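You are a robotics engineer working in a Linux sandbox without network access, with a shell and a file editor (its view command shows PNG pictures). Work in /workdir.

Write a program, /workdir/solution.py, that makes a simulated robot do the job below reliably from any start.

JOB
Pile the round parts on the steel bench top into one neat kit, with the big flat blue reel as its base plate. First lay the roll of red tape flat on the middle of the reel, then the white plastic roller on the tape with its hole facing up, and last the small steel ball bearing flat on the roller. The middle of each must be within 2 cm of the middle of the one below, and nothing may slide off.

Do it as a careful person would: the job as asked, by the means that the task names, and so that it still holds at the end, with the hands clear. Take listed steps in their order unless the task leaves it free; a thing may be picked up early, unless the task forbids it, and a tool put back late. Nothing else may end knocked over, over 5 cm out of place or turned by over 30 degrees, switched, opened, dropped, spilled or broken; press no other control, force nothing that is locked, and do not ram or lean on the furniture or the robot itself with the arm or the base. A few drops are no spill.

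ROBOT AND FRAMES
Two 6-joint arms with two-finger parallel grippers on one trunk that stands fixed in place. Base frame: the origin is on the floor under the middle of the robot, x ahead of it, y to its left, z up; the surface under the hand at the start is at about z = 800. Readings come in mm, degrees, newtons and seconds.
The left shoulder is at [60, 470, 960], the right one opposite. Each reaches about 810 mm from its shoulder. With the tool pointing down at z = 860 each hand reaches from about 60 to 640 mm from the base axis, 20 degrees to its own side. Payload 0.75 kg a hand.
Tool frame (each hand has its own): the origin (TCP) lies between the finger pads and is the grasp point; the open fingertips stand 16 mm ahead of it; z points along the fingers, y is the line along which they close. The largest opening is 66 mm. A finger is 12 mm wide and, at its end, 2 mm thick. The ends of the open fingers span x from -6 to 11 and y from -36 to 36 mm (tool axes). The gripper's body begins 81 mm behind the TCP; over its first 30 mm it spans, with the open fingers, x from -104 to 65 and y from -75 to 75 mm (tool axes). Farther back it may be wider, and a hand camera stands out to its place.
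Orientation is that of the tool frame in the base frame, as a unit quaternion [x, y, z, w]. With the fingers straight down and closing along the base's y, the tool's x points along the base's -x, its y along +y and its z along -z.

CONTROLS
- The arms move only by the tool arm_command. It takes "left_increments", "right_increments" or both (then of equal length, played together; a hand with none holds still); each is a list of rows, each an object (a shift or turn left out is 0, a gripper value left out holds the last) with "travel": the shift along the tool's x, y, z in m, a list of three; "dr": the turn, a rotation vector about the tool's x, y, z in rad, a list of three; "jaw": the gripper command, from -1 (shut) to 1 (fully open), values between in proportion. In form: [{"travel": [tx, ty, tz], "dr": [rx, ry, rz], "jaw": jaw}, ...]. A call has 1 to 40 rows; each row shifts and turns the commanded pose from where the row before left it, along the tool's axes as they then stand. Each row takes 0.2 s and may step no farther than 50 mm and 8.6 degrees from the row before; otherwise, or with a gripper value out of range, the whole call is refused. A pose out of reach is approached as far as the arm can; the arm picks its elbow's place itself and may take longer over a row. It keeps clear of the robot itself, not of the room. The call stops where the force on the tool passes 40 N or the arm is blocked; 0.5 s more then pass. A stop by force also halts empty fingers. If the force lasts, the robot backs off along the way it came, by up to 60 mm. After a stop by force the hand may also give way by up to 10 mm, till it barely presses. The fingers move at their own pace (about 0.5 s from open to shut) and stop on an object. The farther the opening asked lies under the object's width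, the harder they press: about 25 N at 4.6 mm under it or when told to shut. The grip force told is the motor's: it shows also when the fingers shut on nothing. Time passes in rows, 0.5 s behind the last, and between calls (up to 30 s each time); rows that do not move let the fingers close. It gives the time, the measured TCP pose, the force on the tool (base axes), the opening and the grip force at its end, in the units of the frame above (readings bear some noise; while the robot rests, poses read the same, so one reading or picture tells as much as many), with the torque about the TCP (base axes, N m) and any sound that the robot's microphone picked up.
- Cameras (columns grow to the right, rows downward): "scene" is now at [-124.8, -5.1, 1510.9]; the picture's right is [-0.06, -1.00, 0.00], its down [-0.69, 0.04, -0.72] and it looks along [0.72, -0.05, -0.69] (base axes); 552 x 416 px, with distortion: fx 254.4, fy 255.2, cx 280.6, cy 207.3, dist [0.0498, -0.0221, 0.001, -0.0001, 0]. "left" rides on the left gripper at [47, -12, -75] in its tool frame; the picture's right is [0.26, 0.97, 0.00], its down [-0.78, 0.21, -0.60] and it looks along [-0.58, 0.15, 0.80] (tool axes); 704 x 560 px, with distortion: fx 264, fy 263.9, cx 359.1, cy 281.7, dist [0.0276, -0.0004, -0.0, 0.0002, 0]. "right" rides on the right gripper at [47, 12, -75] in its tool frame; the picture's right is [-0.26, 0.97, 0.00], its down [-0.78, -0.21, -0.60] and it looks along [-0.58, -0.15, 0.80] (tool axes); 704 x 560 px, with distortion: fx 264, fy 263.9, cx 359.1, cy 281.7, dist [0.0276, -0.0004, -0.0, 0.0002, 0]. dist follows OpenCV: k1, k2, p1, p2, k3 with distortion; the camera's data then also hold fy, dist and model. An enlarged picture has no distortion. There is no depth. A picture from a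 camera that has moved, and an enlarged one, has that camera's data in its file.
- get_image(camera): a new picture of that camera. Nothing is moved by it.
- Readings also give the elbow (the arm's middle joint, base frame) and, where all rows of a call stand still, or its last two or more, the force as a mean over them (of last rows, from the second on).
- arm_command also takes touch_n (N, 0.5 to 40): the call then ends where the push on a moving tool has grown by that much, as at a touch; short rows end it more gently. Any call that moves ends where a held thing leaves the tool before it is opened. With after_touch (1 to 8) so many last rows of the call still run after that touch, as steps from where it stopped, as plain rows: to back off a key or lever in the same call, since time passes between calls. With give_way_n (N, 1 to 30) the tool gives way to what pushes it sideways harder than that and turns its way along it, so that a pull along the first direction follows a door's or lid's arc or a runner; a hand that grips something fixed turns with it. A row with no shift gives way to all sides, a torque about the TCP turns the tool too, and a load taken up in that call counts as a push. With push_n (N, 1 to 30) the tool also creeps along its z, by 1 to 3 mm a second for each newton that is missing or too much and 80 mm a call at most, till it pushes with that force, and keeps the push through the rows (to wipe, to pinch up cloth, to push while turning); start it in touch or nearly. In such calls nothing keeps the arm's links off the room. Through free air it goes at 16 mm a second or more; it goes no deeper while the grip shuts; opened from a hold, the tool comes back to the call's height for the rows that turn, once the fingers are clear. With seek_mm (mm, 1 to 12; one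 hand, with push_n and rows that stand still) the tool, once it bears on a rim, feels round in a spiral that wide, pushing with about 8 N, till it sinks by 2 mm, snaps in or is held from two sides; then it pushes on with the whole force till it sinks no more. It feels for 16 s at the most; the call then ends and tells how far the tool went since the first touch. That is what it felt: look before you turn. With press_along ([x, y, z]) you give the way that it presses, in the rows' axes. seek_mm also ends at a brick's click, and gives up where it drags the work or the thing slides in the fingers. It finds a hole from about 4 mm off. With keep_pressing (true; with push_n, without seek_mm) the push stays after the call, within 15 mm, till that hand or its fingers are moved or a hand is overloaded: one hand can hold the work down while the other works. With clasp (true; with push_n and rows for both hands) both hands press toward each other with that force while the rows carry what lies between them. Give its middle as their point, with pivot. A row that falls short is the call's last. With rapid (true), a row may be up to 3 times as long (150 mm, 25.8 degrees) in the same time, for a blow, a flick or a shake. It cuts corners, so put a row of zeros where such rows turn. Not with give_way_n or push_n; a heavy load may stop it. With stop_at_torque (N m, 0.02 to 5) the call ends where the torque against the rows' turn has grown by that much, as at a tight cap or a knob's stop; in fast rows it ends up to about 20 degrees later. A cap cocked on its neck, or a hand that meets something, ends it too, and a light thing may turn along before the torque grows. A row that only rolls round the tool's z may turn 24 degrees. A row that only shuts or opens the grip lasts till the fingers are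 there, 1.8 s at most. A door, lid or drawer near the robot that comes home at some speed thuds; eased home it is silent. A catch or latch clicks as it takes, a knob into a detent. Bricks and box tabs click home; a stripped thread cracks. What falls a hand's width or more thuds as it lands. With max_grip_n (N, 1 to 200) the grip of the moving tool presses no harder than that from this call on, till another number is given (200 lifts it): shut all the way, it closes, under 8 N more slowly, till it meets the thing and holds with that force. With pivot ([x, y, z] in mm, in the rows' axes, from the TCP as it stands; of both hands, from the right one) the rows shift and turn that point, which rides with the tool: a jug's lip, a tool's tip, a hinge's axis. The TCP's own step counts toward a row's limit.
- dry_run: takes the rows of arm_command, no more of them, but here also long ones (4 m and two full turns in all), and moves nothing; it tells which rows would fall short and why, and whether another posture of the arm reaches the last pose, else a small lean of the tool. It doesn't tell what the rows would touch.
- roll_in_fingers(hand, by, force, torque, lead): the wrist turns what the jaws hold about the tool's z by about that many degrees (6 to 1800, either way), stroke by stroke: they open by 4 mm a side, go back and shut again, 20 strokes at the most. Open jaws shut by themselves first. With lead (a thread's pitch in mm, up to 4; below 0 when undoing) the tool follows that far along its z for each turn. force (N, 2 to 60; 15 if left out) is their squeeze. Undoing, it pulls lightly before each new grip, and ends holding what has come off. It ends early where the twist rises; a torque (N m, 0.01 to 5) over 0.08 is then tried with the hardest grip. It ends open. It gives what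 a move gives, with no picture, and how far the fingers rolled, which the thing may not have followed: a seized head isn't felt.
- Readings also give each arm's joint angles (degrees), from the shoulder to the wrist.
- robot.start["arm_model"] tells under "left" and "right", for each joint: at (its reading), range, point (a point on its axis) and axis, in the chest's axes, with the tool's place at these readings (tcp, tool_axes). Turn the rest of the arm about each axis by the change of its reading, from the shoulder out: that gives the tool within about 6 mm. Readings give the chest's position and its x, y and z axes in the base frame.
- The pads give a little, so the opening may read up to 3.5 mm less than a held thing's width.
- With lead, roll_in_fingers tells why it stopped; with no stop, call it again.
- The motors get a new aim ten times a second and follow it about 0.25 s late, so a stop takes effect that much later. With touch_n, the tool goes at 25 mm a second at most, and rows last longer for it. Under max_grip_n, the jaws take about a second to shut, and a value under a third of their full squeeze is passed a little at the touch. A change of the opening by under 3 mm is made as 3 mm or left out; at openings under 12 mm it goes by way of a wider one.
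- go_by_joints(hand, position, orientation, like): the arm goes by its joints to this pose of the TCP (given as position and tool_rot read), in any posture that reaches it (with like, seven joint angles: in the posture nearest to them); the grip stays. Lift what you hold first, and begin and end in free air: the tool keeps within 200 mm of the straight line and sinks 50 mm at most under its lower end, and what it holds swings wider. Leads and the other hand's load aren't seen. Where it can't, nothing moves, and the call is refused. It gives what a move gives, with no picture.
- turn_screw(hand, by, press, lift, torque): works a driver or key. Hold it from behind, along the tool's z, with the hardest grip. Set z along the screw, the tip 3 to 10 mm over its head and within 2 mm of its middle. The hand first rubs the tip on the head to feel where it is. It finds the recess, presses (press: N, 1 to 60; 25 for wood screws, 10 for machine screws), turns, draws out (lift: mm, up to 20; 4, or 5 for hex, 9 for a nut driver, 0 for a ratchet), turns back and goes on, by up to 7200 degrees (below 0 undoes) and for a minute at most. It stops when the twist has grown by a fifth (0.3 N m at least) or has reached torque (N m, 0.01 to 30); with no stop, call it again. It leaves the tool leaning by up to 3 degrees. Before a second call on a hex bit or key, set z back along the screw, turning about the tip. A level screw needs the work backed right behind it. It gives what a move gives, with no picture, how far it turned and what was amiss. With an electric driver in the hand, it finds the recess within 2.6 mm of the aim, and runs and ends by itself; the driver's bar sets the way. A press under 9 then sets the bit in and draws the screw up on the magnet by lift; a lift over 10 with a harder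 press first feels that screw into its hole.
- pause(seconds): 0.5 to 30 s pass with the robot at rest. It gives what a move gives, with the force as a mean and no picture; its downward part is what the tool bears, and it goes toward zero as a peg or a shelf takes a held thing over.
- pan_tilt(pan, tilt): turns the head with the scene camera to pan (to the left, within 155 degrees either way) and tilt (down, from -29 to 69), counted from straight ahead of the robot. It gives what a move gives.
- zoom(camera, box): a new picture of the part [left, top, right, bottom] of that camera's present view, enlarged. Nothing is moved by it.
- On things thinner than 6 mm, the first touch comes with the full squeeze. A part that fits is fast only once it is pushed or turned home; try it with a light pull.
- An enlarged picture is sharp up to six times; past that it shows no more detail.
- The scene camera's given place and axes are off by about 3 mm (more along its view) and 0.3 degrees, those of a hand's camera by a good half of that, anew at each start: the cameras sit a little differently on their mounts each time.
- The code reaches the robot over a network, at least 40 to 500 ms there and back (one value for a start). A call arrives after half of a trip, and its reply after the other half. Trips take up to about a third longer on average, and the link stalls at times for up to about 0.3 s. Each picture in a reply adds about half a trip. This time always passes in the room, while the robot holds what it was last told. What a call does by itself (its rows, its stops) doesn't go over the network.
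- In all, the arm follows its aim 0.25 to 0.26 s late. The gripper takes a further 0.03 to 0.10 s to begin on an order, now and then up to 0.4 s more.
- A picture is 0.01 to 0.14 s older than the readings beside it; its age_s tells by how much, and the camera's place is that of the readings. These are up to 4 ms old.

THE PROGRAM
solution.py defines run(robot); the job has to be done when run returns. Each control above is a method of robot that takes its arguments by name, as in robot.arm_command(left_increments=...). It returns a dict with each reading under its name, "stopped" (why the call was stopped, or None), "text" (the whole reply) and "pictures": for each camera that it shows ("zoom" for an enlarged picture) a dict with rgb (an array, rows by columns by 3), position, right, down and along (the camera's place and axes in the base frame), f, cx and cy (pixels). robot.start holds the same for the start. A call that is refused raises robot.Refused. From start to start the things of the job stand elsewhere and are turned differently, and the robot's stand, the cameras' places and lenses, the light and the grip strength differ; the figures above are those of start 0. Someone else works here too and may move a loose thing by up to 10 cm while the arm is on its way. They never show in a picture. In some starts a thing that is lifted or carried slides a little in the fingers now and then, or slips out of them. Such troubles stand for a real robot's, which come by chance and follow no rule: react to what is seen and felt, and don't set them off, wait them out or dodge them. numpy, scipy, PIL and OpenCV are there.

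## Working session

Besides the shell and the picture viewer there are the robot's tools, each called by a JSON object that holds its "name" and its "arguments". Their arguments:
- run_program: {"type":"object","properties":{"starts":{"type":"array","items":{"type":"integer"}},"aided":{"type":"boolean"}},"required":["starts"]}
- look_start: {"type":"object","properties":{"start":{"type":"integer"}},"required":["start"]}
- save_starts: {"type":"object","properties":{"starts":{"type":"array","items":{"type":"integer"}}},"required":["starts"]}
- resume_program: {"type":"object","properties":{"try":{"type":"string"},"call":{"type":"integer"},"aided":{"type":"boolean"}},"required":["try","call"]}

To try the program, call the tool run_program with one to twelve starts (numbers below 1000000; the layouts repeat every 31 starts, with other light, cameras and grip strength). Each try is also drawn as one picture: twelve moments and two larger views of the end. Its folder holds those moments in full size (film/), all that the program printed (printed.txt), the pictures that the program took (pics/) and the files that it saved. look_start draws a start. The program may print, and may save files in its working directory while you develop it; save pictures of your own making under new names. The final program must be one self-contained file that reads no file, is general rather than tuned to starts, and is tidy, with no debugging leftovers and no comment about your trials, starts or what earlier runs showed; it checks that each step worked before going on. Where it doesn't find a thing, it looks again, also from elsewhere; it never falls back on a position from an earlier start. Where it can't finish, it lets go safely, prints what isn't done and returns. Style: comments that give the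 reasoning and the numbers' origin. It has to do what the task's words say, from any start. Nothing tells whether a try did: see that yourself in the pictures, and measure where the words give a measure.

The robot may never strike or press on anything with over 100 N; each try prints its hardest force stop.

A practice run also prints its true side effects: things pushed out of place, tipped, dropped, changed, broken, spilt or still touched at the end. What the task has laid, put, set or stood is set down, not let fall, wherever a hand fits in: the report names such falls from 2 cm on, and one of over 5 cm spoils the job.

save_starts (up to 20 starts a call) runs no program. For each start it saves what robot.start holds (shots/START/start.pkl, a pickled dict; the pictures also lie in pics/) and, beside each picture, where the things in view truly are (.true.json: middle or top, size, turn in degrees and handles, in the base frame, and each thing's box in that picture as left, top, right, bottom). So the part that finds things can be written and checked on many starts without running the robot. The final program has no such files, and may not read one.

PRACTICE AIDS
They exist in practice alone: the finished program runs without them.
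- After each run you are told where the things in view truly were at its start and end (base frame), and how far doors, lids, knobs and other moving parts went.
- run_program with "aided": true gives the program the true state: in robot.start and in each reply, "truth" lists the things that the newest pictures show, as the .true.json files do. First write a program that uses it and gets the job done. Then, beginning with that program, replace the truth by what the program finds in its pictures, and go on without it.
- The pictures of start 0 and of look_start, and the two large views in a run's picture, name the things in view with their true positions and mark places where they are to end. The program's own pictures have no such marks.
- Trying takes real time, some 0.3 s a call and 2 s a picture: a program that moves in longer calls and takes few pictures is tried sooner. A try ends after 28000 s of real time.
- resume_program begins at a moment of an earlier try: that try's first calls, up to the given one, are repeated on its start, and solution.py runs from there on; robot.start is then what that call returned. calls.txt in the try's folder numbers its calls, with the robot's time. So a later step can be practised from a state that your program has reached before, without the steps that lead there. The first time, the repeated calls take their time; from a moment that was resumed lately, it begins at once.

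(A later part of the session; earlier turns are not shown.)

{"name": "run_program", "arguments": {"starts": [0,1,2,4,5,6,7,8,9,10,11,12], "aided": true}}

```text
start 0: the program ran to its end; ended at 261 s after 157 calls; force stops 0; side effects: none; picture: runs/011_start0/film.png
truly, at the start (base frame, mm): insulating tape middle [579.0, -221.0, 809.0], turned -83.0 degrees; component reel middle [596.0, 42.0, 806.0], turned 46.0 degrees; idler roller middle [460.0, 242.0, 815.0], turned 120.0 degrees; ball bearing middle [334.0, -167.0, 806.0], turned 147.0 degrees; paste stencil middle [449.0, -745.0, 810.0], turned 90.0 degrees; open paste jar middle [460.0, 436.0, 833.0], turned -90.0 degrees
truly, at the end (base frame, mm): insulating tape middle [594.0, 43.0, 821.0], turned -36.0 degrees; component reel middle [595.0, 43.0, 806.0], turned 46.0 degrees; idler roller middle [600.0, 39.0, 846.0], turned 50.0 degrees; ball bearing middle [599.0, 38.0, 867.0], turned -166.0 degrees; open paste jar middle [460.0, 436.0, 833.0], turned -90.0 degrees; lid middle [450.0, 676.0, 868.0], turned -80.0 degrees; solder paste jar middle [450.0, 676.0, 836.0], turned -80.0 degrees; paste stencil middle [449.0, -745.0, 810.0], turned 90.0 degrees; lid middle [420.0, 796.0, 868.0], turned -105.0 degrees; solder paste jar middle [420.0, 796.0, 836.0], turned -105.0 degrees; viscometer power switch middle [646.0, 480.0, 846.0], turned to 0.0 degrees (shut 0.0, open 90.0); paste spatula middle [370.0, 595.0, 613.0], turned -96.0 degrees; spatulas drawer middle [479.0, 600.0, 633.0], slid to 0.0 (shut 0.0, open 363.0); solder bar middle [371.0, -390.0, 612.0], turned -88.0 degrees; viscometer spindle middle [740.0, 480.0, 1047.0], turned to 0.0 degrees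 (shut 0.0, open 360.0); paste stencil middle [750.0, -621.0, 1040.0], turned -90.0 degrees
truly, parts that move: viscometer power switch turns from 0 (shut) to 90 (open) degrees: 0 at the start, 0 to 0 on the way, 0 at the end; spatulas drawer slides from 0 (shut) to 363 (open) mm: 0 at the start, 0 to 0 on the way, 0 at the end; viscometer spindle turns from 0 (shut) to 360 (open) degrees: 0 at the start, 0 to 0 on the way, 0 at the end; bars drawer slides from 0 (shut) to 363 (open) mm: 0 at the start, 0 to 0 on the way, 0 at the end; tension gauge power switch turns from 0 (shut) to 90 (open) degrees: 0 at the start, 0 to 0 on the way, 0 at the end
Once more: the left arm stopped in row 8 (left hand): the held thing left the tool; the commanded pose is now the measured one.
The kit is complete.

start 1: the program ran to its end; ended at 146 s after 117 calls; force stops 0; side effects: none; picture: runs/011_start1/film.png
truly, at the start (base frame, mm): insulating tape middle [538.0, -249.0, 809.0], turned -165.0 degrees; component reel middle [573.0, -70.0, 806.0], turned -6.0 degrees; idler roller middle [367.0, 129.0, 815.0], turned 126.0 degrees; ball bearing middle [339.0, -283.0, 806.0], turned -27.0 degrees; bars drawer middle [479.0, -300.0, 633.0], slid to 0.0 (shut 0.0, open 363.0); solder bar middle [373.0, -209.0, 612.0], turned -87.0 degrees; solder bar middle [371.0, -390.0, 612.0], turned -88.0 degrees; open paste jar middle [460.0, 442.0, 833.0], turned -90.0 degrees
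truly, at the end (base frame, mm): insulating tape middle [572.0, -72.0, 821.0], turned -149.0 degrees; component reel middle [573.0, -70.0, 806.0], turned -6.0 degrees; idler roller middle [576.0, -71.0, 846.0], turned 104.0 degrees; ball bearing middle [576.0, -74.0, 867.0], turned 38.0 degrees; open paste jar middle [460.0, 442.0, 833.0], turned -90.0 degrees; lid middle [450.0, 682.0, 868.0], turned -80.0 degrees; solder paste jar middle [450.0, 682.0, 836.0], turned -80.0 degrees; paste stencil middle [449.0, -745.0, 810.0], turned 90.0 degrees; lid middle [420.0, 802.0, 868.0], turned -105.0 degrees; solder paste jar middle [420.0, 802.0, 836.0], turned -105.0 degrees; viscometer power switch middle [646.0, 480.0, 846.0], turned to 0.0 degrees (shut 0.0, open 90.0); paste spatula middle [370.0, 595.0, 613.0], turned -96.0 degrees; solder bar middle [371.0, -390.0, 612.0], turned -88.0 degrees; spatulas drawer middle [479.0, 600.0, 633.0], slid to 0.0 (shut 0.0, open 363.0); viscometer spindle middle [740.0, 480.0, 1047.0], turned to 0.0 degrees (shut 0.0, open 360.0); bars drawer middle [479.0, -300.0, 633.0], slid to 0.0 (shut 0.0, open 363.0)
truly, parts that move: bars drawer slides from 0 (shut) to 363 (open) mm: 0 at the start, 0 to 0 on the way, 0 at the end; viscometer power switch turns from 0 (shut) to 90 (open) degrees: 0 at the start, 0 to 0 on the way, 0 at the end; spatulas drawer slides from 0 (shut) to 363 (open) mm: 0 at the start, 0 to 0 on the way, 0 at the end; viscometer spindle turns from 0 (shut) to 360 (open) degrees: 0 at the start, 0 to 0 on the way, 0 at the end; tension gauge power switch turns from 0 (shut) to 90 (open) degrees: 0 at the start, 0 to 0 on the way, 0 at the end; paste mixer start button slides from 0 (shut) to 4 (open) mm: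 -0 at the start, -0 to -0 on the way, -0 at the end
Once more: the tape is no longer where it was.
The kit is complete.

start 2: the program crashed; ended at 72 s after 54 calls; force stops 0; side effects: idler is still touched; picture: runs/011_start2/film.png
truly, at the start (base frame, mm): insulating tape middle [567.0, -171.0, 809.0], turned 131.0 degrees; component reel middle [394.0, -115.0, 806.0], turned -1.0 degrees; idler roller middle [322.0, 21.0, 815.0], turned -98.0 degrees; ball bearing middle [381.0, -297.0, 806.0], turned 157.0 degrees; open paste jar middle [460.0, 377.0, 833.0], turned -90.0 degrees; solder bar middle [373.0, -209.0, 612.0], turned -87.0 degrees; bars drawer middle [479.0, -300.0, 633.0], slid to 0.0 (shut 0.0, open 363.0); solder bar middle [371.0, -390.0, 612.0], turned -88.0 degrees
truly, at the end (base frame, mm): insulating tape middle [396.0, -113.0, 821.0], turned 146.0 degrees; component reel middle [394.0, -115.0, 806.0], turned -1.0 degrees; idler roller middle [345.0, -67.0, 871.0], turned -105.0 degrees; ball bearing middle [381.0, -297.0, 806.0], turned 157.0 degrees; lid middle [450.0, 617.0, 868.0], turned -80.0 degrees; solder paste jar middle [450.0, 617.0, 836.0], turned -80.0 degrees; open paste jar middle [460.0, 377.0, 833.0], turned -90.0 degrees; lid middle [420.0, 737.0, 868.0], turned -105.0 degrees; solder paste jar middle [420.0, 737.0, 836.0], turned -105.0 degrees; solder bar middle [373.0, -209.0, 612.0], turned -87.0 degrees; viscometer power switch middle [646.0, 480.0, 846.0], turned to 0.0 degrees (shut 0.0, open 90.0); bars drawer middle [479.0, -300.0, 633.0], slid to 0.0 (shut 0.0, open 363.0); paste spatula middle [370.0, 595.0, 613.0], turned -96.0 degrees; spatulas drawer middle [479.0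, 600.0, 633.0], slid to 0.0 (shut 0.0, open 363.0); viscometer spindle middle [740.0, 480.0, 1047.0], turned to 0.0 degrees (shut 0.0, open 360.0); solder bar middle [371.0, -390.0, 612.0], turned -88.0 degrees
truly, parts that move: bars drawer slides from 0 (shut) to 363 (open) mm: 0 at the start, 0 to 0 on the way, 0 at the end; viscometer power switch turns from 0 (shut) to 90 (open) degrees: 0 at the start, 0 to 0 on the way, 0 at the end; spatulas drawer slides from 0 (shut) to 363 (open) mm: 0 at the start, 0 to 0 on the way, 0 at the end; viscometer spindle turns from 0 (shut) to 360 (open) degrees: 0 at the start, 0 to 0 on the way, 0 at the end; tension gauge power switch turns from 0 (shut) to 90 (open) degrees: 0 at the start, 0 to 0 on the way, 0 at the end; paste mixer start button slides from 0 (shut) to 4 (open) mm: -0 at the start, -0 to -0 on the way, -0 at the end
Traceback (most recent call last):
  File "solution.py", line 1027, in run
    _run(_Robot(robot))
    ~~~~^^^^^^^^^^^^^^^
  File "solution.py", line 920, in run
    transfer(bench, move)
    ~~~~~~~~^^^^^^^^^^^^^
  File "solution.py", line 878, in transfer
    place(bench, move, held)
    ~~~~~^^^^^^^^^^^^^^^^^^^
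  File "solution.py", line 861, in place
    held = in_hand(arm, view, part, held)
  File "solution.py", line 1010, in in_hand
    return _i0(arm, view, part, held)
  File "solution.py", line 963, in g
    r = f(*a, **k)
  File "solution.py", line 786, in in_hand
    seen = recognise(view, part, guesses, (6, 6, 8), 0.45, coloured=False)
  File "solution.py", line 1019, in recognise
    r = _r0(view, part, guesses, spread, least, coloured)
  File "solution.py", line 245, in recognise
    seen, shares = fit(view, part.rims, guess, spread)
                   ~~~^^^^^^^^^^^^^^^^^^^^^^^^^^^^^^^^
  File "solution.py", line 191, in fit
    edges.append(find_edges(view, top + spokes[-1], np.cross(axis, out), out, rim.plane, rim.sign, pixels))
                 ~~~~~~~~~~^^^^^^^^^^^^^^^^^^^^^^^^^^^^^^^^^^^^^^^^^^^^^^^^^^^^^^^^^^^^^^^^^^^^^^^^^^^^^^^
  File "solution.py", line 144, in find_edges
    profile = view.sample(plane, lines)
  File "solution.py", line 125, in sample
    return cv2.remap(self.planes[plane], pixels.astype(np.float32), None, cv2.INTER_LINEAR,
           ~~~~~~~~~^^^^^^^^^^^^^^^^^^^^^^^^^^^^^^^^^^^^^^^^^^^^^^^^^^^^^^^^^^^^^^^^^^^^^^^
cv2.error: OpenCV(4.12.0) /io/opencv/modules/imgproc/src/imgwarp.cpp:1703: error: (-215:Assertion failed) !_map1.empty() in function 'remap'

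start 4: the program ran to its end; ended at 233 s after 147 calls; force stops 0; side effects: none; picture: runs/011_start4/film.png
truly, at the start (base frame, mm): insulating tape middle [564.0, -187.0, 809.0], turned 27.0 degrees; component reel middle [581.0, -8.0, 806.0], turned 77.0 degrees; idler roller middle [343.0, 162.0, 815.0], turned 19.0 degrees; ball bearing middle [339.0, -303.0, 806.0], turned -18.0 degrees; solder bar middle [373.0, -209.0, 612.0], turned -87.0 degrees; bars drawer middle [479.0, -300.0, 633.0], slid to 0.0 (shut 0.0, open 363.0)
truly, at the end (base frame, mm): insulating tape middle [581.0, -8.0, 821.0], turned 86.0 degrees; component reel middle [581.0, -8.0, 806.0], turned 77.0 degrees; idler roller middle [579.0, -10.0, 846.0], turned -6.0 degrees; ball bearing middle [579.0, -8.0, 867.0], turned 51.0 degrees; open paste jar middle [424.0, 480.0, 833.0], turned -90.0 degrees; lid middle [414.0, 720.0, 868.0], turned -80.0 degrees; solder paste jar middle [414.0, 720.0, 836.0], turned -80.0 degrees; paste stencil middle [449.0, -745.0, 810.0], turned 90.0 degrees; viscometer power switch middle [646.0, 480.0, 846.0], turned to 0.0 degrees (shut 0.0, open 90.0); lid middle [384.0, 840.0, 868.0], turned -105.0 degrees; solder paste jar middle [384.0, 840.0, 836.0], turned -105.0 degrees; paste spatula middle [369.0, 595.0, 613.0], turned -95.0 degrees; spatulas drawer middle [479.0, 600.0, 633.0], slid to 0.0 (shut 0.0, open 363.0); solder bar middle [372.0, -390.0, 612.0], turned -88.0 degrees; viscometer spindle middle [740.0, 480.0, 1047.0], turned to 0.0 degrees (shut 0.0, open 360.0); paste stencil middle [750.0, -620.0, 1040.0], turned -90.0 degrees
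truly, parts that move: bars drawer slides from 0 (shut) to 363 (open) mm: 0 at the start, 0 to 0 on the way, 0 at the end; viscometer power switch turns from 0 (shut) to 90 (open) degrees: 0 at the start, 0 to 0 on the way, 0 at the end; spatulas drawer slides from 0 (shut) to 363 (open) mm: 0 at the start, 0 to 0 on the way, 0 at the end; viscometer spindle turns from 0 (shut) to 360 (open) degrees: 0 at the start, 0 to 0 on the way, 0 at the end; tension gauge power switch turns from 0 (shut) to 90 (open) degrees: 0 at the start, 0 to 0 on the way, 0 at the end; paste mixer start button slides from 0 (shut) to 4 (open) mm: -0 at the start, -0 to -0 on the way, -0 at the end
Once more: the tape is no longer where it was.
The kit is complete.

start 5: the program ran to its end; ended at 128 s after 104 calls; force stops 0; side effects: none; picture: runs/011_start5/film.png
truly, at the start (base frame, mm): insulating tape middle [425.0, -347.0, 809.0], turned 107.0 degrees; component reel middle [425.0, -93.0, 806.0], turned 8.0 degrees; idler roller middle [362.0, 98.0, 815.0], turned 168.0 degrees; ball bearing middle [380.0, -255.0, 806.0], turned 141.0 degrees; solder bar middle [371.0, -390.0, 612.0], turned -88.0 degrees; bars drawer middle [479.0, -300.0, 633.0], slid to 0.0 (shut 0.0, open 363.0); solder bar middle [373.0, -209.0, 612.0], turned -87.0 degrees; open paste jar middle [460.0, 397.0, 833.0], turned -90.0 degrees; paste stencil middle [449.0, -745.0, 810.0], turned 90.0 degrees
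truly, at the end (base frame, mm): insulating tape middle [432.0, -94.0, 821.0], turned 135.0 degrees; component reel middle [425.0, -93.0, 806.0], turned 8.0 degrees; idler roller middle [435.0, -92.0, 846.0], turned 165.0 degrees; ball bearing middle [437.0, -92.0, 867.0], turned 153.0 degrees; lid middle [450.0, 637.0, 868.0], turned -80.0 degrees; solder paste jar middle [450.0, 637.0, 836.0], turned -80.0 degrees; open paste jar middle [460.0, 397.0, 833.0], turned -90.0 degrees; lid middle [420.0, 757.0, 868.0], turned -105.0 degrees; solder paste jar middle [420.0, 757.0, 836.0], turned -105.0 degrees; paste stencil middle [449.0, -745.0, 810.0], turned 90.0 degrees; viscometer power switch middle [646.0, 480.0, 846.0], turned to 0.0 degrees (shut 0.0, open 90.0); paste spatula middle [370.0, 595.0, 613.0], turned -96.0 degrees; solder bar middle [371.0, -390.0, 612.0], turned -88.0 degrees; spatulas drawer middle [479.0, 600.0, 633.0], slid to 0.0 (shut 0.0, open 363.0); viscometer spindle middle [740.0, 480.0, 1047.0], turned to 0.0 degrees (shut 0.0, open 360.0); bars drawer middle [479.0, -300.0, 633.0], slid to 0.0 (shut 0.0, open 363.0)
truly, parts that move: bars drawer slides from 0 (shut) to 363 (open) mm: 0 at the start, 0 to 0 on the way, 0 at the end; viscometer power switch turns from 0 (shut) to 90 (open) degrees: 0 at the start, 0 to 0 on the way, 0 at the end; spatulas drawer slides from 0 (shut) to 363 (open) mm: 0 at the start, 0 to 0 on the way, 0 at the end; viscometer spindle turns from 0 (shut) to 360 (open) degrees: 0 at the start, 0 to 0 on the way, 0 at the end
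The kit is complete.

start 6: the program ran to its end; ended at 348 s after 230 calls; force stops 0; side effects: none; picture: runs/011_start6/film.png
truly, at the start (base frame, mm): insulating tape middle [711.0, -219.0, 809.0], turned -42.0 degrees; component reel middle [610.0, 69.0, 806.0], turned 3.0 degrees; idler roller middle [405.0, 269.0, 815.0], turned 105.0 degrees; ball bearing middle [518.0, -256.0, 806.0], turned -84.0 degrees; paste stencil middle [449.0, -745.0, 810.0], turned 90.0 degrees
truly, at the end (base frame, mm): insulating tape middle [611.0, 70.0, 821.0], turned -14.0 degrees; component reel middle [610.0, 69.0, 806.0], turned 4.0 degrees; idler roller middle [612.0, 66.0, 846.0], turned 150.0 degrees; ball bearing middle [610.0, 65.0, 867.0], turned -19.0 degrees; open paste jar middle [514.0, 480.0, 833.0], turned -90.0 degrees; lid middle [504.0, 720.0, 868.0], turned -80.0 degrees; solder paste jar middle [504.0, 720.0, 836.0], turned -80.0 degrees; paste stencil middle [449.0, -745.0, 810.0], turned 90.0 degrees; viscometer power switch middle [646.0, 480.0, 846.0], turned to 0.0 degrees (shut 0.0, open 90.0); lid middle [474.0, 840.0, 868.0], turned -105.0 degrees; paste spatula middle [370.0, 595.0, 613.0], turned -96.0 degrees; solder paste jar middle [474.0, 840.0, 836.0], turned -105.0 degrees; spatulas drawer middle [479.0, 600.0, 633.0], slid to 0.0 (shut 0.0, open 363.0); solder bar middle [371.0, -390.0, 612.0], turned -88.0 degrees; viscometer spindle middle [740.0, 480.0, 1047.0], turned to 0.0 degrees (shut 0.0, open 360.0); paste stencil middle [750.0, -621.0, 1040.0], turned -90.0 degrees
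truly, parts that move: viscometer power switch turns from 0 (shut) to 90 (open) degrees: 0 at the start, 0 to 0 on the way, 0 at the end; spatulas drawer slides from 0 (shut) to 363 (open) mm: 0 at the start, 0 to 0 on the way, 0 at the end; viscometer spindle turns from 0 (shut) to 360 (open) degrees: 0 at the start, 0 to 0 on the way, 0 at the end; bars drawer slides from 0 (shut) to 363 (open) mm: 0 at the start, 0 to 0 on the way, 0 at the end; tension gauge power switch turns from 0 (shut) to 90 (open) degrees: 0 at the start, 0 to 0 on the way, 0 at the end; viscometer head slides from 0 (shut) to 56 (open) mm: 0 at the start, 0 to 0 on the way, 0 at the end
Once more: the tape is no longer where it was.
Once more: the tape is no longer where it was.
Once more: the left arm stopped in row 13 (left hand): the held thing left the tool; the commanded pose is now the measured one.
Once more: the left arm stopped in row 9 (left hand): the held thing left the tool; the commanded pose is now the measured one.
The kit is complete.

start 7: the program ran to its end; ended at 197 s after 135 calls; force stops 0; side effects: none; picture: runs/011_start7/film.png
truly, at the start (base frame, mm): insulating tape middle [442.0, -328.0, 809.0], turned 97.0 degrees; component reel middle [373.0, -8.0, 806.0], turned -18.0 degrees; idler roller middle [345.0, 287.0, 815.0], turned 173.0 degrees; ball bearing middle [389.0, -154.0, 806.0], turned 81.0 degrees; solder bar middle [373.0, -209.0, 612.0], turned -87.0 degrees; bars drawer middle [479.0, -300.0, 633.0], slid to 0.0 (shut 0.0, open 363.0); open paste jar middle [381.0, 480.0, 833.0], turned -90.0 degrees; solder bar middle [371.0, -390.0, 612.0], turned -88.0 degrees
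truly, at the end (base frame, mm): insulating tape middle [376.0, -4.0, 821.0], turned 166.0 degrees; component reel middle [373.0, -8.0, 806.0], turned -18.0 degrees; idler roller middle [375.0, -6.0, 846.0], turned 143.0 degrees; ball bearing middle [377.0, -2.0, 867.0], turned 20.0 degrees; open paste jar middle [381.0, 480.0, 833.0], turned -90.0 degrees; lid middle [371.0, 720.0, 868.0], turned -80.0 degrees; solder paste jar middle [371.0, 720.0, 836.0], turned -80.0 degrees; paste stencil middle [449.0, -745.0, 810.0], turned 90.0 degrees; viscometer power switch middle [646.0, 480.0, 846.0], turned to 0.0 degrees (shut 0.0, open 90.0); lid middle [341.0, 840.0, 868.0], turned -105.0 degrees; solder paste jar middle [341.0, 840.0, 836.0], turned -105.0 degrees; paste spatula middle [370.0, 595.0, 613.0], turned -96.0 degrees; solder bar middle [371.0, -390.0, 612.0], turned -88.0 degrees; spatulas drawer middle [479.0, 600.0, 633.0], slid to 0.0 (shut 0.0, open 363.0); viscometer spindle middle [740.0, 480.0, 1047.0], turned to 0.0 degrees (shut 0.0, open 360.0); paste stencil middle [750.0, -621.0, 1040.0], turned -90.0 degrees
truly, parts that move: bars drawer slides from 0 (shut) to 363 (open) mm: 0 at the start, 0 to 0 on the way, 0 at the end; viscometer power switch turns from 0 (shut) to 90 (open) degrees: 0 at the start, 0 to 0 on the way, 0 at the end; spatulas drawer slides from 0 (shut) to 363 (open) mm: 0 at the start, 0 to 0 on the way, 0 at the end; viscometer spindle turns from 0 (shut) to 360 (open) degrees: 0 at the start, 0 to 0 on the way, 0 at the end; paste mixer start button slides from 0 (shut) to 4 (open) mm: -0 at the start, -0 to -0 on the way, -0 at the end; tension gauge power switch turns from 0 (shut) to 90 (open) degrees: 0 at the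 start, 0 to 0 on the way, 0 at the end
Once more: the roller is no longer where it was.
Once more: the right arm stopped in row 7 (right hand): the held thing left the tool; the commanded pose is now the measured one.
The kit is complete.

start 8: the program ran to its end; ended at 230 s after 137 calls; force stops 0; side effects: none; picture: runs/011_start8/film.png
truly, at the start (base frame, mm): insulating tape middle [432.0, -267.0, 809.0], turned -58.0 degrees; component reel middle [418.0, -70.0, 806.0], turned 66.0 degrees; idler roller middle [441.0, 105.0, 815.0], turned -172.0 degrees; ball bearing middle [351.0, -252.0, 806.0], turned -107.0 degrees; open paste jar middle [460.0, 363.0, 833.0], turned -90.0 degrees
truly, at the end (base frame, mm): insulating tape middle [421.0, -70.0, 821.0], turned -40.0 degrees; component reel middle [418.0, -70.0, 806.0], turned 66.0 degrees; idler roller middle [408.0, -67.0, 846.0], turned 177.0 degrees; ball bearing middle [410.0, -65.0, 867.0], turned 89.0 degrees; lid middle [450.0, 603.0, 868.0], turned -80.0 degrees; solder paste jar middle [450.0, 603.0, 836.0], turned -80.0 degrees; open paste jar middle [460.0, 363.0, 833.0], turned -90.0 degrees; lid middle [420.0, 723.0, 868.0], turned -105.0 degrees; solder paste jar middle [420.0, 723.0, 836.0], turned -105.0 degrees; paste stencil middle [449.0, -745.0, 810.0], turned 90.0 degrees; viscometer power switch middle [646.0, 480.0, 846.0], turned to 0.0 degrees (shut 0.0, open 90.0); paste spatula middle [369.0, 595.0, 613.0], turned -95.0 degrees; solder bar middle [372.0, -390.0, 612.0], turned -88.0 degrees; spatulas drawer middle [479.0, 600.0, 633.0], slid to 0.0 (shut 0.0, open 363.0); viscometer spindle middle [740.0, 480.0, 1047.0], turned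 to 0.0 degrees (shut 0.0, open 360.0); bars drawer middle [479.0, -300.0, 633.0], slid to 0.0 (shut 0.0, open 363.0)
truly, parts that move: viscometer power switch turns from 0 (shut) to 90 (open) degrees: 0 at the start, 0 to 0 on the way, 0 at the end; spatulas drawer slides from 0 (shut) to 363 (open) mm: 0 at the start, 0 to 0 on the way, 0 at the end; viscometer spindle turns from 0 (shut) to 360 (open) degrees: 0 at the start, 0 to 0 on the way, 0 at the end; bars drawer slides from 0 (shut) to 363 (open) mm: 0 at the start, 0 to 0 on the way, 0 at the end; tension gauge power switch turns from 0 (shut) to 90 (open) degrees: 0 at the start, 0 to 0 on the way, 0 at the end; paste mixer start button slides from 0 (shut) to 4 (open) mm: -0 at the start, -0 to -0 on the way, -0 at the end
Once more: the bearing is no longer where it was.
Once more: the right arm stopped in row 7 (right hand): the held thing left the tool; the commanded pose is now the measured one.
The kit is complete.

start 9: the program ran to its end; ended at 129 s after 103 calls; force stops 0; side effects: none; picture: runs/011_start9/film.png
truly, at the start (base frame, mm): insulating tape middle [473.0, -346.0, 809.0], turned -61.0 degrees; component reel middle [390.0, -17.0, 806.0], turned 3.0 degrees; idler roller middle [471.0, 199.0, 815.0], turned -77.0 degrees; ball bearing middle [455.0, -224.0, 806.0], turned -178.0 degrees; solder bar middle [373.0, -259.0, 612.0], turned -87.0 degrees; bars drawer middle [479.0, -350.0, 633.0], slid to 0.0 (shut 0.0, open 363.0); open paste jar middle [386.0, 430.0, 833.0], turned -90.0 degrees
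truly, at the end (base frame, mm): insulating tape middle [390.0, -18.0, 821.0], turned -20.0 degrees; component reel middle [390.0, -17.0, 806.0], turned 3.0 degrees; idler roller middle [387.0, -17.0, 846.0], turned -102.0 degrees; ball bearing middle [387.0, -16.0, 867.0], turned -151.0 degrees; open paste jar middle [386.0, 430.0, 833.0], turned -90.0 degrees; lid middle [376.0, 670.0, 868.0], turned -80.0 degrees; solder paste jar middle [376.0, 670.0, 836.0], turned -80.0 degrees; lid middle [346.0, 790.0, 868.0], turned -105.0 degrees; solder paste jar middle [346.0, 790.0, 836.0], turned -105.0 degrees; viscometer power switch middle [646.0, 430.0, 846.0], turned to 0.0 degrees (shut 0.0, open 90.0); paste stencil middle [449.0, -795.0, 810.0], turned 90.0 degrees; paste spatula middle [370.0, 545.0, 613.0], turned -96.0 degrees; solder bar middle [371.0, -440.0, 612.0], turned -88.0 degrees; spatulas drawer middle [479.0, 550.0, 633.0], slid to 0.0 (shut 0.0, open 363.0); bars drawer middle [479.0, -350.0, 633.0], slid to 0.0 (shut 0.0, open 363.0); viscometer spindle middle [740.0, 430.0, 1047.0], turned to 0.0 degrees (shut 0.0, open 360.0)
truly, parts that move: bars drawer slides from 0 (shut) to 363 (open) mm: 0 at the start, 0 to 0 on the way, 0 at the end; viscometer power switch turns from 0 (shut) to 90 (open) degrees: 0 at the start, 0 to 0 on the way, 0 at the end; spatulas drawer slides from 0 (shut) to 363 (open) mm: 0 at the start, 0 to 0 on the way, 0 at the end; viscometer spindle turns from 0 (shut) to 360 (open) degrees: 0 at the start, 0 to 0 on the way, 0 at the end; tension gauge power switch turns from 0 (shut) to 90 (open) degrees: 0 at the start, 0 to 0 on the way, 0 at the end
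The kit is complete.

start 10: the program ran to its end; ended at 158 s after 107 calls; force stops 0; side effects: none; picture: runs/011_start10/film.png
truly, at the start (base frame, mm): insulating tape middle [366.0, -185.0, 809.0], turned 68.0 degrees; component reel middle [575.0, -10.0, 806.0], turned -149.0 degrees; idler roller middle [490.0, 281.0, 815.0], turned -165.0 degrees; ball bearing middle [334.0, -81.0, 806.0], turned -133.0 degrees; open paste jar middle [460.0, 469.0, 833.0], turned -90.0 degrees
truly, at the end (base frame, mm): insulating tape middle [576.0, -9.0, 821.0], turned 127.0 degrees; component reel middle [575.0, -10.0, 806.0], turned -149.0 degrees; idler roller middle [576.0, -10.0, 846.0], turned 115.0 degrees; ball bearing middle [576.0, -12.0, 867.0], turned -105.0 degrees; open paste jar middle [460.0, 469.0, 833.0], turned -90.0 degrees; lid middle [450.0, 709.0, 868.0], turned -80.0 degrees; solder paste jar middle [450.0, 709.0, 836.0], turned -80.0 degrees; lid middle [420.0, 829.0, 868.0], turned -105.0 degrees; viscometer power switch middle [646.0, 430.0, 846.0], turned to 0.0 degrees (shut 0.0, open 90.0); paste stencil middle [449.0, -795.0, 810.0], turned 90.0 degrees; solder paste jar middle [420.0, 829.0, 836.0], turned -105.0 degrees; paste spatula middle [370.0, 545.0, 613.0], turned -96.0 degrees; solder bar middle [371.0, -440.0, 612.0], turned -88.0 degrees; spatulas drawer middle [479.0, 550.0, 633.0], slid to 0.0 (shut 0.0, open 363.0); bars drawer middle [479.0, -350.0, 633.0], slid to 0.0 (shut 0.0, open 363.0); viscometer spindle middle [740.0, 430.0, 1047.0], turned to 0.0 degrees (shut 0.0, open 360.0)
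truly, parts that move: viscometer power switch turns from 0 (shut) to 90 (open) degrees: 0 at the start, 0 to 0 on the way, 0 at the end; paste mixer start button slides from 0 (shut) to 4 (open) mm: -0 at the start, -0 to -0 on the way, -0 at the end; spatulas drawer slides from 0 (shut) to 363 (open) mm: 0 at the start, 0 to 0 on the way, 0 at the end; viscometer spindle turns from 0 (shut) to 360 (open) degrees: 0 at the start, 0 to 0 on the way, 0 at the end; bars drawer slides from 0 (shut) to 363 (open) mm: 0 at the start, 0 to 0 on the way, 0 at the end; tension gauge power switch turns from 0 (shut) to 90 (open) degrees: 0 at the start, 0 to 0 on the way, 0 at the end; viscometer head slides from 0 (shut) to 56 (open) mm: 0 at the start, 0 to 0 on the way, 0 at the end
The kit is complete.

start 11: the program ran to its end; ended at 142 s after 118 calls; force stops 0; side effects: none; picture: runs/011_start11/film.png
truly, at the start (base frame, mm): insulating tape middle [426.0, -264.0, 809.0], turned 84.0 degrees; component reel middle [453.0, -10.0, 806.0], turned 84.0 degrees; idler roller middle [482.0, 136.0, 815.0], turned -102.0 degrees; ball bearing middle [353.0, -163.0, 806.0], turned -171.0 degrees; solder bar middle [373.0, -209.0, 612.0], turned -87.0 degrees
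truly, at the end (base frame, mm): insulating tape middle [456.0, -8.0, 821.0], turned 105.0 degrees; component reel middle [453.0, -10.0, 806.0], turned 84.0 degrees; idler roller middle [459.0, -9.0, 846.0], turned -114.0 degrees; ball bearing middle [460.0, -8.0, 867.0], turned -159.0 degrees; open paste jar middle [393.0, 480.0, 833.0], turned -90.0 degrees; lid middle [383.0, 720.0, 868.0], turned -80.0 degrees; solder paste jar middle [383.0, 720.0, 836.0], turned -80.0 degrees; paste stencil middle [449.0, -745.0, 810.0], turned 90.0 degrees; viscometer power switch middle [646.0, 480.0, 846.0], turned to 0.0 degrees (shut 0.0, open 90.0); lid middle [353.0, 840.0, 868.0], turned -105.0 degrees; solder paste jar middle [353.0, 840.0, 836.0], turned -105.0 degrees; paste spatula middle [370.0, 595.0, 613.0], turned -96.0 degrees; solder bar middle [371.0, -390.0, 612.0], turned -88.0 degrees; spatulas drawer middle [479.0, 600.0, 633.0], slid to 0.0 (shut 0.0, open 363.0); viscometer spindle middle [740.0, 480.0, 1047.0], turned to 0.0 degrees (shut 0.0, open 360.0); bars drawer middle [479.0, -300.0, 633.0], slid to 0.0 (shut 0.0, open 363.0)
truly, parts that move: viscometer power switch turns from 0 (shut) to 90 (open) degrees: 0 at the start, 0 to 0 on the way, 0 at the end; spatulas drawer slides from 0 (shut) to 363 (open) mm: 0 at the start, 0 to 0 on the way, 0 at the end; viscometer spindle turns from 0 (shut) to 360 (open) degrees: 0 at the start, 0 to 0 on the way, 0 at the end; bars drawer slides from 0 (shut) to 363 (open) mm: 0 at the start, 0 to 0 on the way, 0 at the end; tension gauge power switch turns from 0 (shut) to 90 (open) degrees: 0 at the start, 0 to 0 on the way, 0 at the end
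Once more: the bearing is no longer where it was.
The kit is complete.

start 12: the program ran to its end; ended at 162 s after 107 calls; force stops 0; side effects: none; picture: runs/011_start12/film.png
truly, at the start (base frame, mm): insulating tape middle [624.0, -355.0, 809.0], turned -111.0 degrees; component reel middle [491.0, -144.0, 806.0], turned 0.0 degrees; idler roller middle [501.0, 41.0, 815.0], turned -73.0 degrees; ball bearing middle [323.0, -385.0, 806.0], turned 115.0 degrees; open paste jar middle [460.0, 301.0, 833.0], turned -90.0 degrees; solder bar middle [371.0, -390.0, 612.0], turned -88.0 degrees
truly, at the end (base frame, mm): insulating tape middle [493.0, -143.0, 821.0], turned -45.0 degrees; component reel middle [491.0, -144.0, 806.0], turned 0.0 degrees; idler roller middle [491.0, -143.0, 846.0], turned -85.0 degrees; ball bearing middle [493.0, -142.0, 867.0], turned 134.0 degrees; lid middle [450.0, 541.0, 868.0], turned -80.0 degrees; solder paste jar middle [450.0, 541.0, 836.0], turned -80.0 degrees; lid middle [420.0, 661.0, 868.0], turned -105.0 degrees; solder paste jar middle [420.0, 661.0, 836.0], turned -105.0 degrees; open paste jar middle [460.0, 301.0, 833.0], turned -90.0 degrees; paste stencil middle [449.0, -745.0, 810.0], turned 90.0 degrees; viscometer power switch middle [646.0, 480.0, 846.0], turned to 0.0 degrees (shut 0.0, open 90.0); paste spatula middle [370.0, 595.0, 613.0], turned -96.0 degrees; solder bar middle [371.0, -390.0, 612.0], turned -88.0 degrees; spatulas drawer middle [479.0, 600.0, 633.0], slid to 0.0 (shut 0.0, open 363.0); viscometer spindle middle [740.0, 480.0, 1047.0], turned to 0.0 degrees (shut 0.0, open 360.0); lid middle [450.0, 901.0, 868.0], turned -90.0 degrees
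truly, parts that move: viscometer power switch turns from 0 (shut) to 90 (open) degrees: 0 at the start, 0 to 0 on the way, 0 at the end; spatulas drawer slides from 0 (shut) to 363 (open) mm: 0 at the start, 0 to 0 on the way, 0 at the end; viscometer spindle turns from 0 (shut) to 360 (open) degrees: 0 at the start, 0 to 0 on the way, 0 at the end; bars drawer slides from 0 (shut) to 363 (open) mm: 0 at the start, 0 to 0 on the way, 0 at the end; tension gauge power switch turns from 0 (shut) to 90 (open) degrees: 0 at the start, 0 to 0 on the way, 0 at the end
The kit is complete.
```

```bash
cd /workdir; grep -v " go \[" runs/011_start8/log.txt | cut -c1-190 | head -90
```

```text
[7 t6]      rec reel 0.66 shares [ 65. 100.] [415.8 -67.6 805.1] 0.2deg
[7 t6]      rec tape 0.66 shares [100.  83. 100.] [ 431.5 -266.2  809.1] 0.1deg
[7 t6]      rec roller 0.66 shares [100.  84. 100.  97.] [438.2 107.4 825.3] 0.0deg
[7 t6]      rec bearing 0.66 shares [100. 100. 100.  82.] [ 349.4 -250.5  803.4] 0.3deg
[7 t6] BENCH reel [410.5 -67.  812. ] on None; tape [ 423.5 -262.4  819. ] on None; roller [434.3 106.6 830. ] on None; bearing [ 343.6 -247.5  812. ] on None; front 304.0
[7 t6] PLAN right tape cost 0.0 tilt 22 yaws 0 0 reel [410.5 -67.  812. ]
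[11 t17]      rec tape 0.5 shares [100.  86.  99.] [ 433.3 -265.1  821.2] 2.0deg
[11 t17]   locate tape [ 432.8 -266.8  819. ] d [ 9.2 -4.4] tcp-top [-41.    7.4  49.2] lean [ 1.3  1.5 -0.5] rise -1.3 cam [-1.3  0.8  1. ]
[13 t20]      rec tape 0.45 shares [100.  85.  97.] [ 432.3 -268.2  818.6] 0.2deg
[13 t20]   locate tape [ 432.2 -268.1  819. ] d [-0.6 -1.3] tcp-top [-20.6   0.2  28.9] lean [ 1.1  1.6 -0.4] rise -0.9 cam [0.3 1.1 1.5]
[15 t23]      rec tape 0.45 shares [100. 100.  96.] [ 433.7 -268.2  819.7] 0.2deg
[15 t23]   locate tape [ 433.7 -268.2  819. ] d [ 1.6 -0.1] tcp-top [-15.9   0.3   7.8] lean [ 1.   1.4 -0.4] rise -1.7 cam [-1.4  0.8  1.3]
[18 t28]   jaw -1 60.9 [ 433.3 -268.4  822.9]
[21 t34]      rec tape 0.45 shares [100.  85.  96.] [ 459.2 -110.3  856.8] 0.2deg
[21 t34]   in_hand [ 0.5 -0.4  2. ] [-37.  -1. -93.] d [ 0.1 -0.4 -0.2] 0.4deg 
[21 t34]      rec reel 0.5 shares [ 38. 100.] [417.3 -68.  812.8] 1.0deg
[21 t34]   locate reel [417.4 -68.7 812. ] d [ 6.9 -1.8] tcp-top [ -3.5 -58.4  46.7] lean [ 1.7  2.  -0.7] rise -1.8 cam [-1.4  0.8  1.3]
[23 t37]      rec tape 0.45 shares [100.  93.  96.] [415.6 -66.7 856.1] 0.7deg
[23 t37]   in_hand [0.7 0.3 2.1] [-38.  -2. -93.] d [0.2 0.7 0.1] 0.2deg 
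[31 t50]   jaw 1 66.1 [419.3 -68.6 835.6]
[31 t50]   set_down: off goal [1.8 0.5 0.6]
[32 t51]   jaw 1 66.1 [419.3 -68.6 835.6]
[40 t60]      rec reel 0.66 shares [69. 43.] [415.8 -67.7 805. ] 0.3deg
[40 t60]      rec tape 0.66 shares [100.  99. 100.] [418.4 -67.6 824.7] 0.8deg
[40 t60]      rec roller 0.66 shares [100.  84. 100.  94.] [439.5 107.6 823.7] 0.1deg
[40 t60]      rec bearing 0.66 shares [100. 100. 100.  76.] [ 346.7 -249.1  807.4] 1.0deg
[40 t60] BENCH reel [410.4 -67.1 812. ] on None; tape [413.3 -67.  831. ] on reel; roller [434.3 106.6 830. ] on None; bearing [ 343.6 -247.5  812. ] on None; front 304.0
[40 t60] PLAN left roller cost 7.2 tilt 34 yaws 0 0 tape [413.3 -67.  831. ]
[44 t75]      rec roller 0.5 shares [100.  79. 100.  87.] [439.5  99.  832.7] 1.5deg
[44 t75]   locate roller [438.1  99.1 830. ] d [ 3.8 -7.6] tcp-top [-45.2   1.9  53.2] lean [ 0.9  1.1 -0.6] rise -1.8 cam [ 0.2  0.5 -0.3]
[46 t78]      rec roller 0.45 shares [100.  82. 100.  87.] [438.3  98.9 830.2] 0.0deg
[46 t78]   locate roller [438.2  98.9 830. ] d [ 0.1 -0.2] tcp-top [-24.4   0.4  33.1] lean [ 0.9  1.1 -0.6] rise -2.0 cam [-0.1  0.6 -0.4]
[48 t81]      rec roller 0.45 shares [100.  88.  86.  86.] [438.3  99.  829.8] 0.2deg
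[48 t81]   locate roller [438.3  99.  830. ] d [0.  0.1] tcp-top [-15.   -0.8   1.5] lean [ 0.8  1.3 -0.5] rise -1.8 cam [ 0.3  0.5 -0.1]
[50 t85]   jaw -1 58.9 [439.2 100.  830. ]
[53 t90]      rec roller 0.45 shares [100.  83.  83.  71.] [468.7 -31.  887.3] 0.2deg
[53 t90]   in_hand [-1.5  0.4 -1.4] [-57.  -1. -82.] d [-0.5  1.7  0.1] 0.5deg 
[53 t90]      rec tape 0.5 shares [100. 100.  98.] [417.2 -73.6 830.7] 0.3deg
[53 t90]   locate tape [417.3 -73.9 831. ] d [ 3.9 -6.9] tcp-top [-8.  66.1 54.4] lean [ 1.   1.1 -0.6] rise -1.7 cam [ 0.3  0.5 -0.1]
[55 t94]      rec roller 0.45 shares [100.  88.  82.  96.] [416.6 -73.8 885.5] 0.2deg
[55 t94]   in_hand [-1.2  0.2 -1.4] [-57.  -1. -82.] d [ 0.3 -0.2 -0.1] 0.1deg 
[62 t105]   jaw 1 66.1 [417.9 -73.8 861.2]
[62 t105]   set_down: off goal [0.9 0.  0.4]
[63 t106]   jaw 1 66.1 [417.9 -73.8 861.2]
[71 t116]      rec reel 0.66 shares [78.  0.] [417.6 -67.8 804. ] 0.7deg
[71 t116]      rec tape 0.66 NONE
[71 t116]      rec roller 0.66 shares [100.  84.  96.  97.] [418.5 -66.7 856. ] 0.3deg
[71 t116]      rec bearing 0.66 shares [100. 100. 100.  83.] [ 346.8 -249.2  807.3] 0.9deg
[71 t116] BENCH reel [411.4 -67.  812. ] on None; tape [413.9 -67.1 831. ] on reel; roller [414.3 -66.2 861. ] on tape; bearing [ 343.6 -247.5  812. ] on None; front 304.0
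[71 t116] PLAN right bearing cost 0.0 tilt 22 yaws 0 0 roller [414.3 -66.2 861. ]
[75 t128]      rec bearing 0.5 NONE
[75 t128]   locate bearing None d None tcp-top None lean [ 1.7  2.  -0.7] rise -1.8 cam [-1.7  0.6  0.9]
[76 t130]   jaw 1 66.1 [ 314.9 -269.8  863.7]
[84 t138]      rec reel 0.66 shares [79.  0.] [417.3 -67.7 804.3] 0.8deg
[84 t138]      rec tape 0.66 NONE
[84 t138]      rec roller 0.66 shares [100.  81.  96.  97.] [418.5 -66.7 856.1] 0.3deg
[84 t138]      rec bearing 0.66 shares [100. 100. 100.  38.] [ 338.8 -180.5  809.4] 1.4deg
[84 t138] BENCH reel [411.4 -67.  812. ] on None; tape [413.9 -67.2 831. ] on reel; roller [414.3 -66.2 861. ] on tape; bearing [ 337.  -179.9  812. ] on None; front 304.0
[84 t138] PLAN right bearing cost 0.0 tilt 22 yaws 0 0 roller [414.3 -66.2 861. ]
[88 t150]      rec bearing 0.5 shares [100. 100. 100.  75.] [ 345.8 -182.2  812.1] 0.7deg
[88 t150]   locate bearing [ 345.6 -181.6  812. ] d [ 8.6 -1.8] tcp-top [-40.    6.   50.5] lean [ 1.1  1.7 -0.5] rise -2.0 cam [-1.9  1.   0.9]
[90 t153]      rec bearing 0.45 shares [100. 100. 100.  85.] [ 345.6 -182.3  811.3] 0.1deg
[90 t153]   locate bearing [ 345.6 -182.3  812. ] d [ 0.  -0.6] tcp-top [-25.1  -0.3  25.9] lean [ 1.2  1.6 -0.5] rise -1.4 cam [-1.5  0.8  1.3]
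[92 t156]      rec bearing 0.45 shares [100. 100. 100.  79.] [ 345.5 -182.7  812.1] 0.1deg
[92 t156]   locate bearing [ 345.5 -182.7  812. ] d [-0.1 -0.4] tcp-top [-15.6   0.8  13.2] lean [ 1.2  1.5 -0.5] rise -1.5 cam [-1.3  0.8  1.5]
[94 t160]   jaw -1 38.9 [ 343.9 -183.3  822. ]
[96 t165]    !! arm_command stopped in row 7 (right hand): the held thing left the tool; the commanded pose is now the measured one
[96 t165]   XX follow the right arm stopped in row 7 (right hand): the held thing left the tool; the commanded pose is now the measured one
[97 t166]   jaw 1 65.8 [ 411.  -139.4  903. ]
[105 t175]      rec reel 0.66 shares [78.  0.] [417.4 -67.7 804.3] 0.8deg
[105 t175]      rec tape 0.66 NONE
[105 t175]      rec roller 0.66 shares [100.  78.  96.  97.] [418.4 -66.7 856.1] 0.2deg
[105 t175]      rec bearing 0.66 shares [100. 100. 100.  81.] [ 355.7 -211.3  808.9] 1.2deg
[105 t175] BENCH reel [411.4 -67.  812. ] on None; tape [413.9 -67.1 831. ] on reel; roller [414.3 -66.2 861. ] on tape; bearing [ 353.6 -210.4  812. ] on None; front 304.0
[105 t175] PLAN right bearing cost 1.7 tilt 22 yaws 0 25 roller [414.3 -66.2 861. ]
[109 t187]      rec bearing 0.5 shares [100. 100. 100.  74.] [ 362.  -213.6  812.6] 0.3deg
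[109 t187]   locate bearing [ 362.3 -213.5  812. ] d [ 8.7 -3.1] tcp-top [-40.    7.8  47.5] lean [ 1.2  1.2 -0.5] rise -2.3 cam [-1.4  0.5  0.7]
[111 t189]      rec bearing 0.45 shares [100. 100. 100.  83.] [ 362.6 -213.8  811.3] 0.3deg
[111 t189]   locate bearing [ 362.5 -213.8  812. ] d [ 0.2 -0.3] tcp-top [-25.8   0.8  25.8] lean [ 1.   1.3 -0.4] rise -1.6 cam [-0.9  0.8  1. ]
[113 t192]      rec bearing 0.45 shares [100. 100. 100.  89.] [ 362.5 -213.8  812. ] 0.0deg
[113 t192]   locate bearing [ 362.5 -213.8  812. ] d [ 0.  -0.1] tcp-top [-16.4  -0.6  13.4] lean [ 1.   1.3 -0.4] rise -1.6 cam [-1.2  0.8  1.1]
[115 t196]   jaw -1 38.9 [ 362.2 -214.3  821.1]
[118 t202]      rec bearing 0.45 shares [86. 99. 92. 75.] [351.6 -49.2 899.4] 0.1deg
[118 t202]   in_hand [ 3.2 -0.1  6.8] [-37.  -0. -93.] d [ 0.9 -0.3 -0.3] 0.5deg 
[118 t202]      rec roller 0.5 shares [100.  90.  90. 100.] [420.7 -65.6 863.6] 1.1deg
[118 t202]   locate roller [420.3 -66.4 861. ] d [ 6.  -0.1] tcp-top [-32.6  63.1  43.6] lean [ 0.7  2.4 -0.3] rise -3.9 cam [-1.2  0.8  1.1]
[120 t206]      rec bearing 0.45 shares [ 99.  99. 100.  71.] [420.6 -67.1 898.2] 0.3deg
[120 t206]   in_hand [ 3.2 -0.8  6.6] [-37.  -1. -93.] d [ 0.  -0.6 -0.2] 0.5deg 
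[128 t218]   jaw 1 65.8 [418.9 -65.6 883.5]
[128 t218]   set_down: off goal [-0.8 -0.  -0.8]
```

```bash
cd /workdir; sed -n '/^\[118 /,$p' runs/011_start8/log.txt | cut -c1-200; sed -n '120,137p' runs/011_start8/calls.txt | cut -c1-200; ls runs/011_start8/film
```

```text
[118 t202]      rec bearing 0.45 shares [86. 99. 92. 75.] [351.6 -49.2 899.4] 0.1deg
[118 t202]   in_hand [ 3.2 -0.1  6.8] [-37.  -0. -93.] d [ 0.9 -0.3 -0.3] 0.5deg 
[118 t202]      rec roller 0.5 shares [100.  90.  90. 100.] [420.7 -65.6 863.6] 1.1deg
[118 t202]   locate roller [420.3 -66.4 861. ] d [ 6.  -0.1] tcp-top [-32.6  63.1  43.6] lean [ 0.7  2.4 -0.3] rise -3.9 cam [-1.2  0.8  1.1]
[119 t206]    r go [420. -66. 908.] err [-0.5 -0.   1. ] ang [-0.4  0.1  0.7] F [-13.   1.  -1.] q [84. 16. 49.] bias [ 0.1  0.6  0.2 -0.4  0.2] w 38.9
[120 t206]      rec bearing 0.45 shares [ 99.  99. 100.  71.] [420.6 -67.1 898.2] 0.3deg
[120 t206]   in_hand [ 3.2 -0.8  6.6] [-37.  -1. -93.] d [ 0.  -0.6 -0.2] 0.5deg 
[121 t208]    r go [420. -66. 896.] err [-0.1  0.2  0.5] ang [-0.3 -0.2  0.4] F [ 5. -1.  6.] q [85. 16. 47.] bias [ 0.1  0.5  0.3 -0.3  0.1] w 38.9
[128 t218]   jaw 1 65.8 [418.9 -65.6 883.5]
[128 t218]   set_down: off goal [-0.8 -0.  -0.8]
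[129 t219]   jaw 1 65.8 [418.8 -65.6 883.5]
[130 t221]    r go [410. -94. 924.] err [0.4 0.6 0.6] ang [-0.3 -0.2  0. ] F [19. -1. -2.] q [90. 16. 48.] bias [-0.   0.5  0.3 -0.  -0.1] w 65.8
[131 t223]    r go [410. -94. 944.] err [ 0.4 -1.7 -1. ] ang [-0.2  0.2  0.1] F [ -1.   1. -10.] q [88. 15. 52.] bias [0.1 0.6 0.2 0.1 0. ] w 65.8
[132 t225]    r go [ 259. -246.  964.] err [1.3 1.5 0.5] ang [-0.  -0.1  0.3] F [13. -2.  1.] q [130.   1.  51.] bias [0.1 0.6 0.2 0.1 0. ] w 65.8
[137 t228]      rec reel 0.66 shares [81.  0.] [417.3 -67.7 804.3] 0.7deg
[137 t228]      rec tape 0.66 NONE
[137 t228]      rec roller 0.66 NONE
[137 t228]      rec bearing 0.66 shares [100. 100. 100.  68.] [413.7 -63.7 859.6] 0.6deg
[137 t228] BENCH reel [411.4 -67.  812. ] on None; tape [412.6 -66.8 831. ] on reel; roller [401.7 -64.7 861. ] on tape; bearing [402.5 -62.3 873. ] on roller; front 304.0
120 206.1 s get_image
121 208.2 s arm_command
122 209.7 s arm_command
123 211.0 s arm_command
124 212.3 s arm_command
125 213.6 s arm_command
126 215.0 s arm_command
127 216.2 s arm_command
128 217.5 s arm_command
129 218.8 s arm_command
130 221.1 s arm_command
131 222.7 s arm_command
132 225.4 s arm_command
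133 227.6 s go_by_joints
134 228.0 s get_image
135 228.7 s zoom
136 229.4 s zoom
137 230.0 s zoom
00_0s.png
01_13s.png
02_34s.png
03_51s.png
04_70s.png
05_90s.png
06_116s.png
07_132s.png
08_154s.png
09_175s.png
10_206s.png
11_230s.png
```

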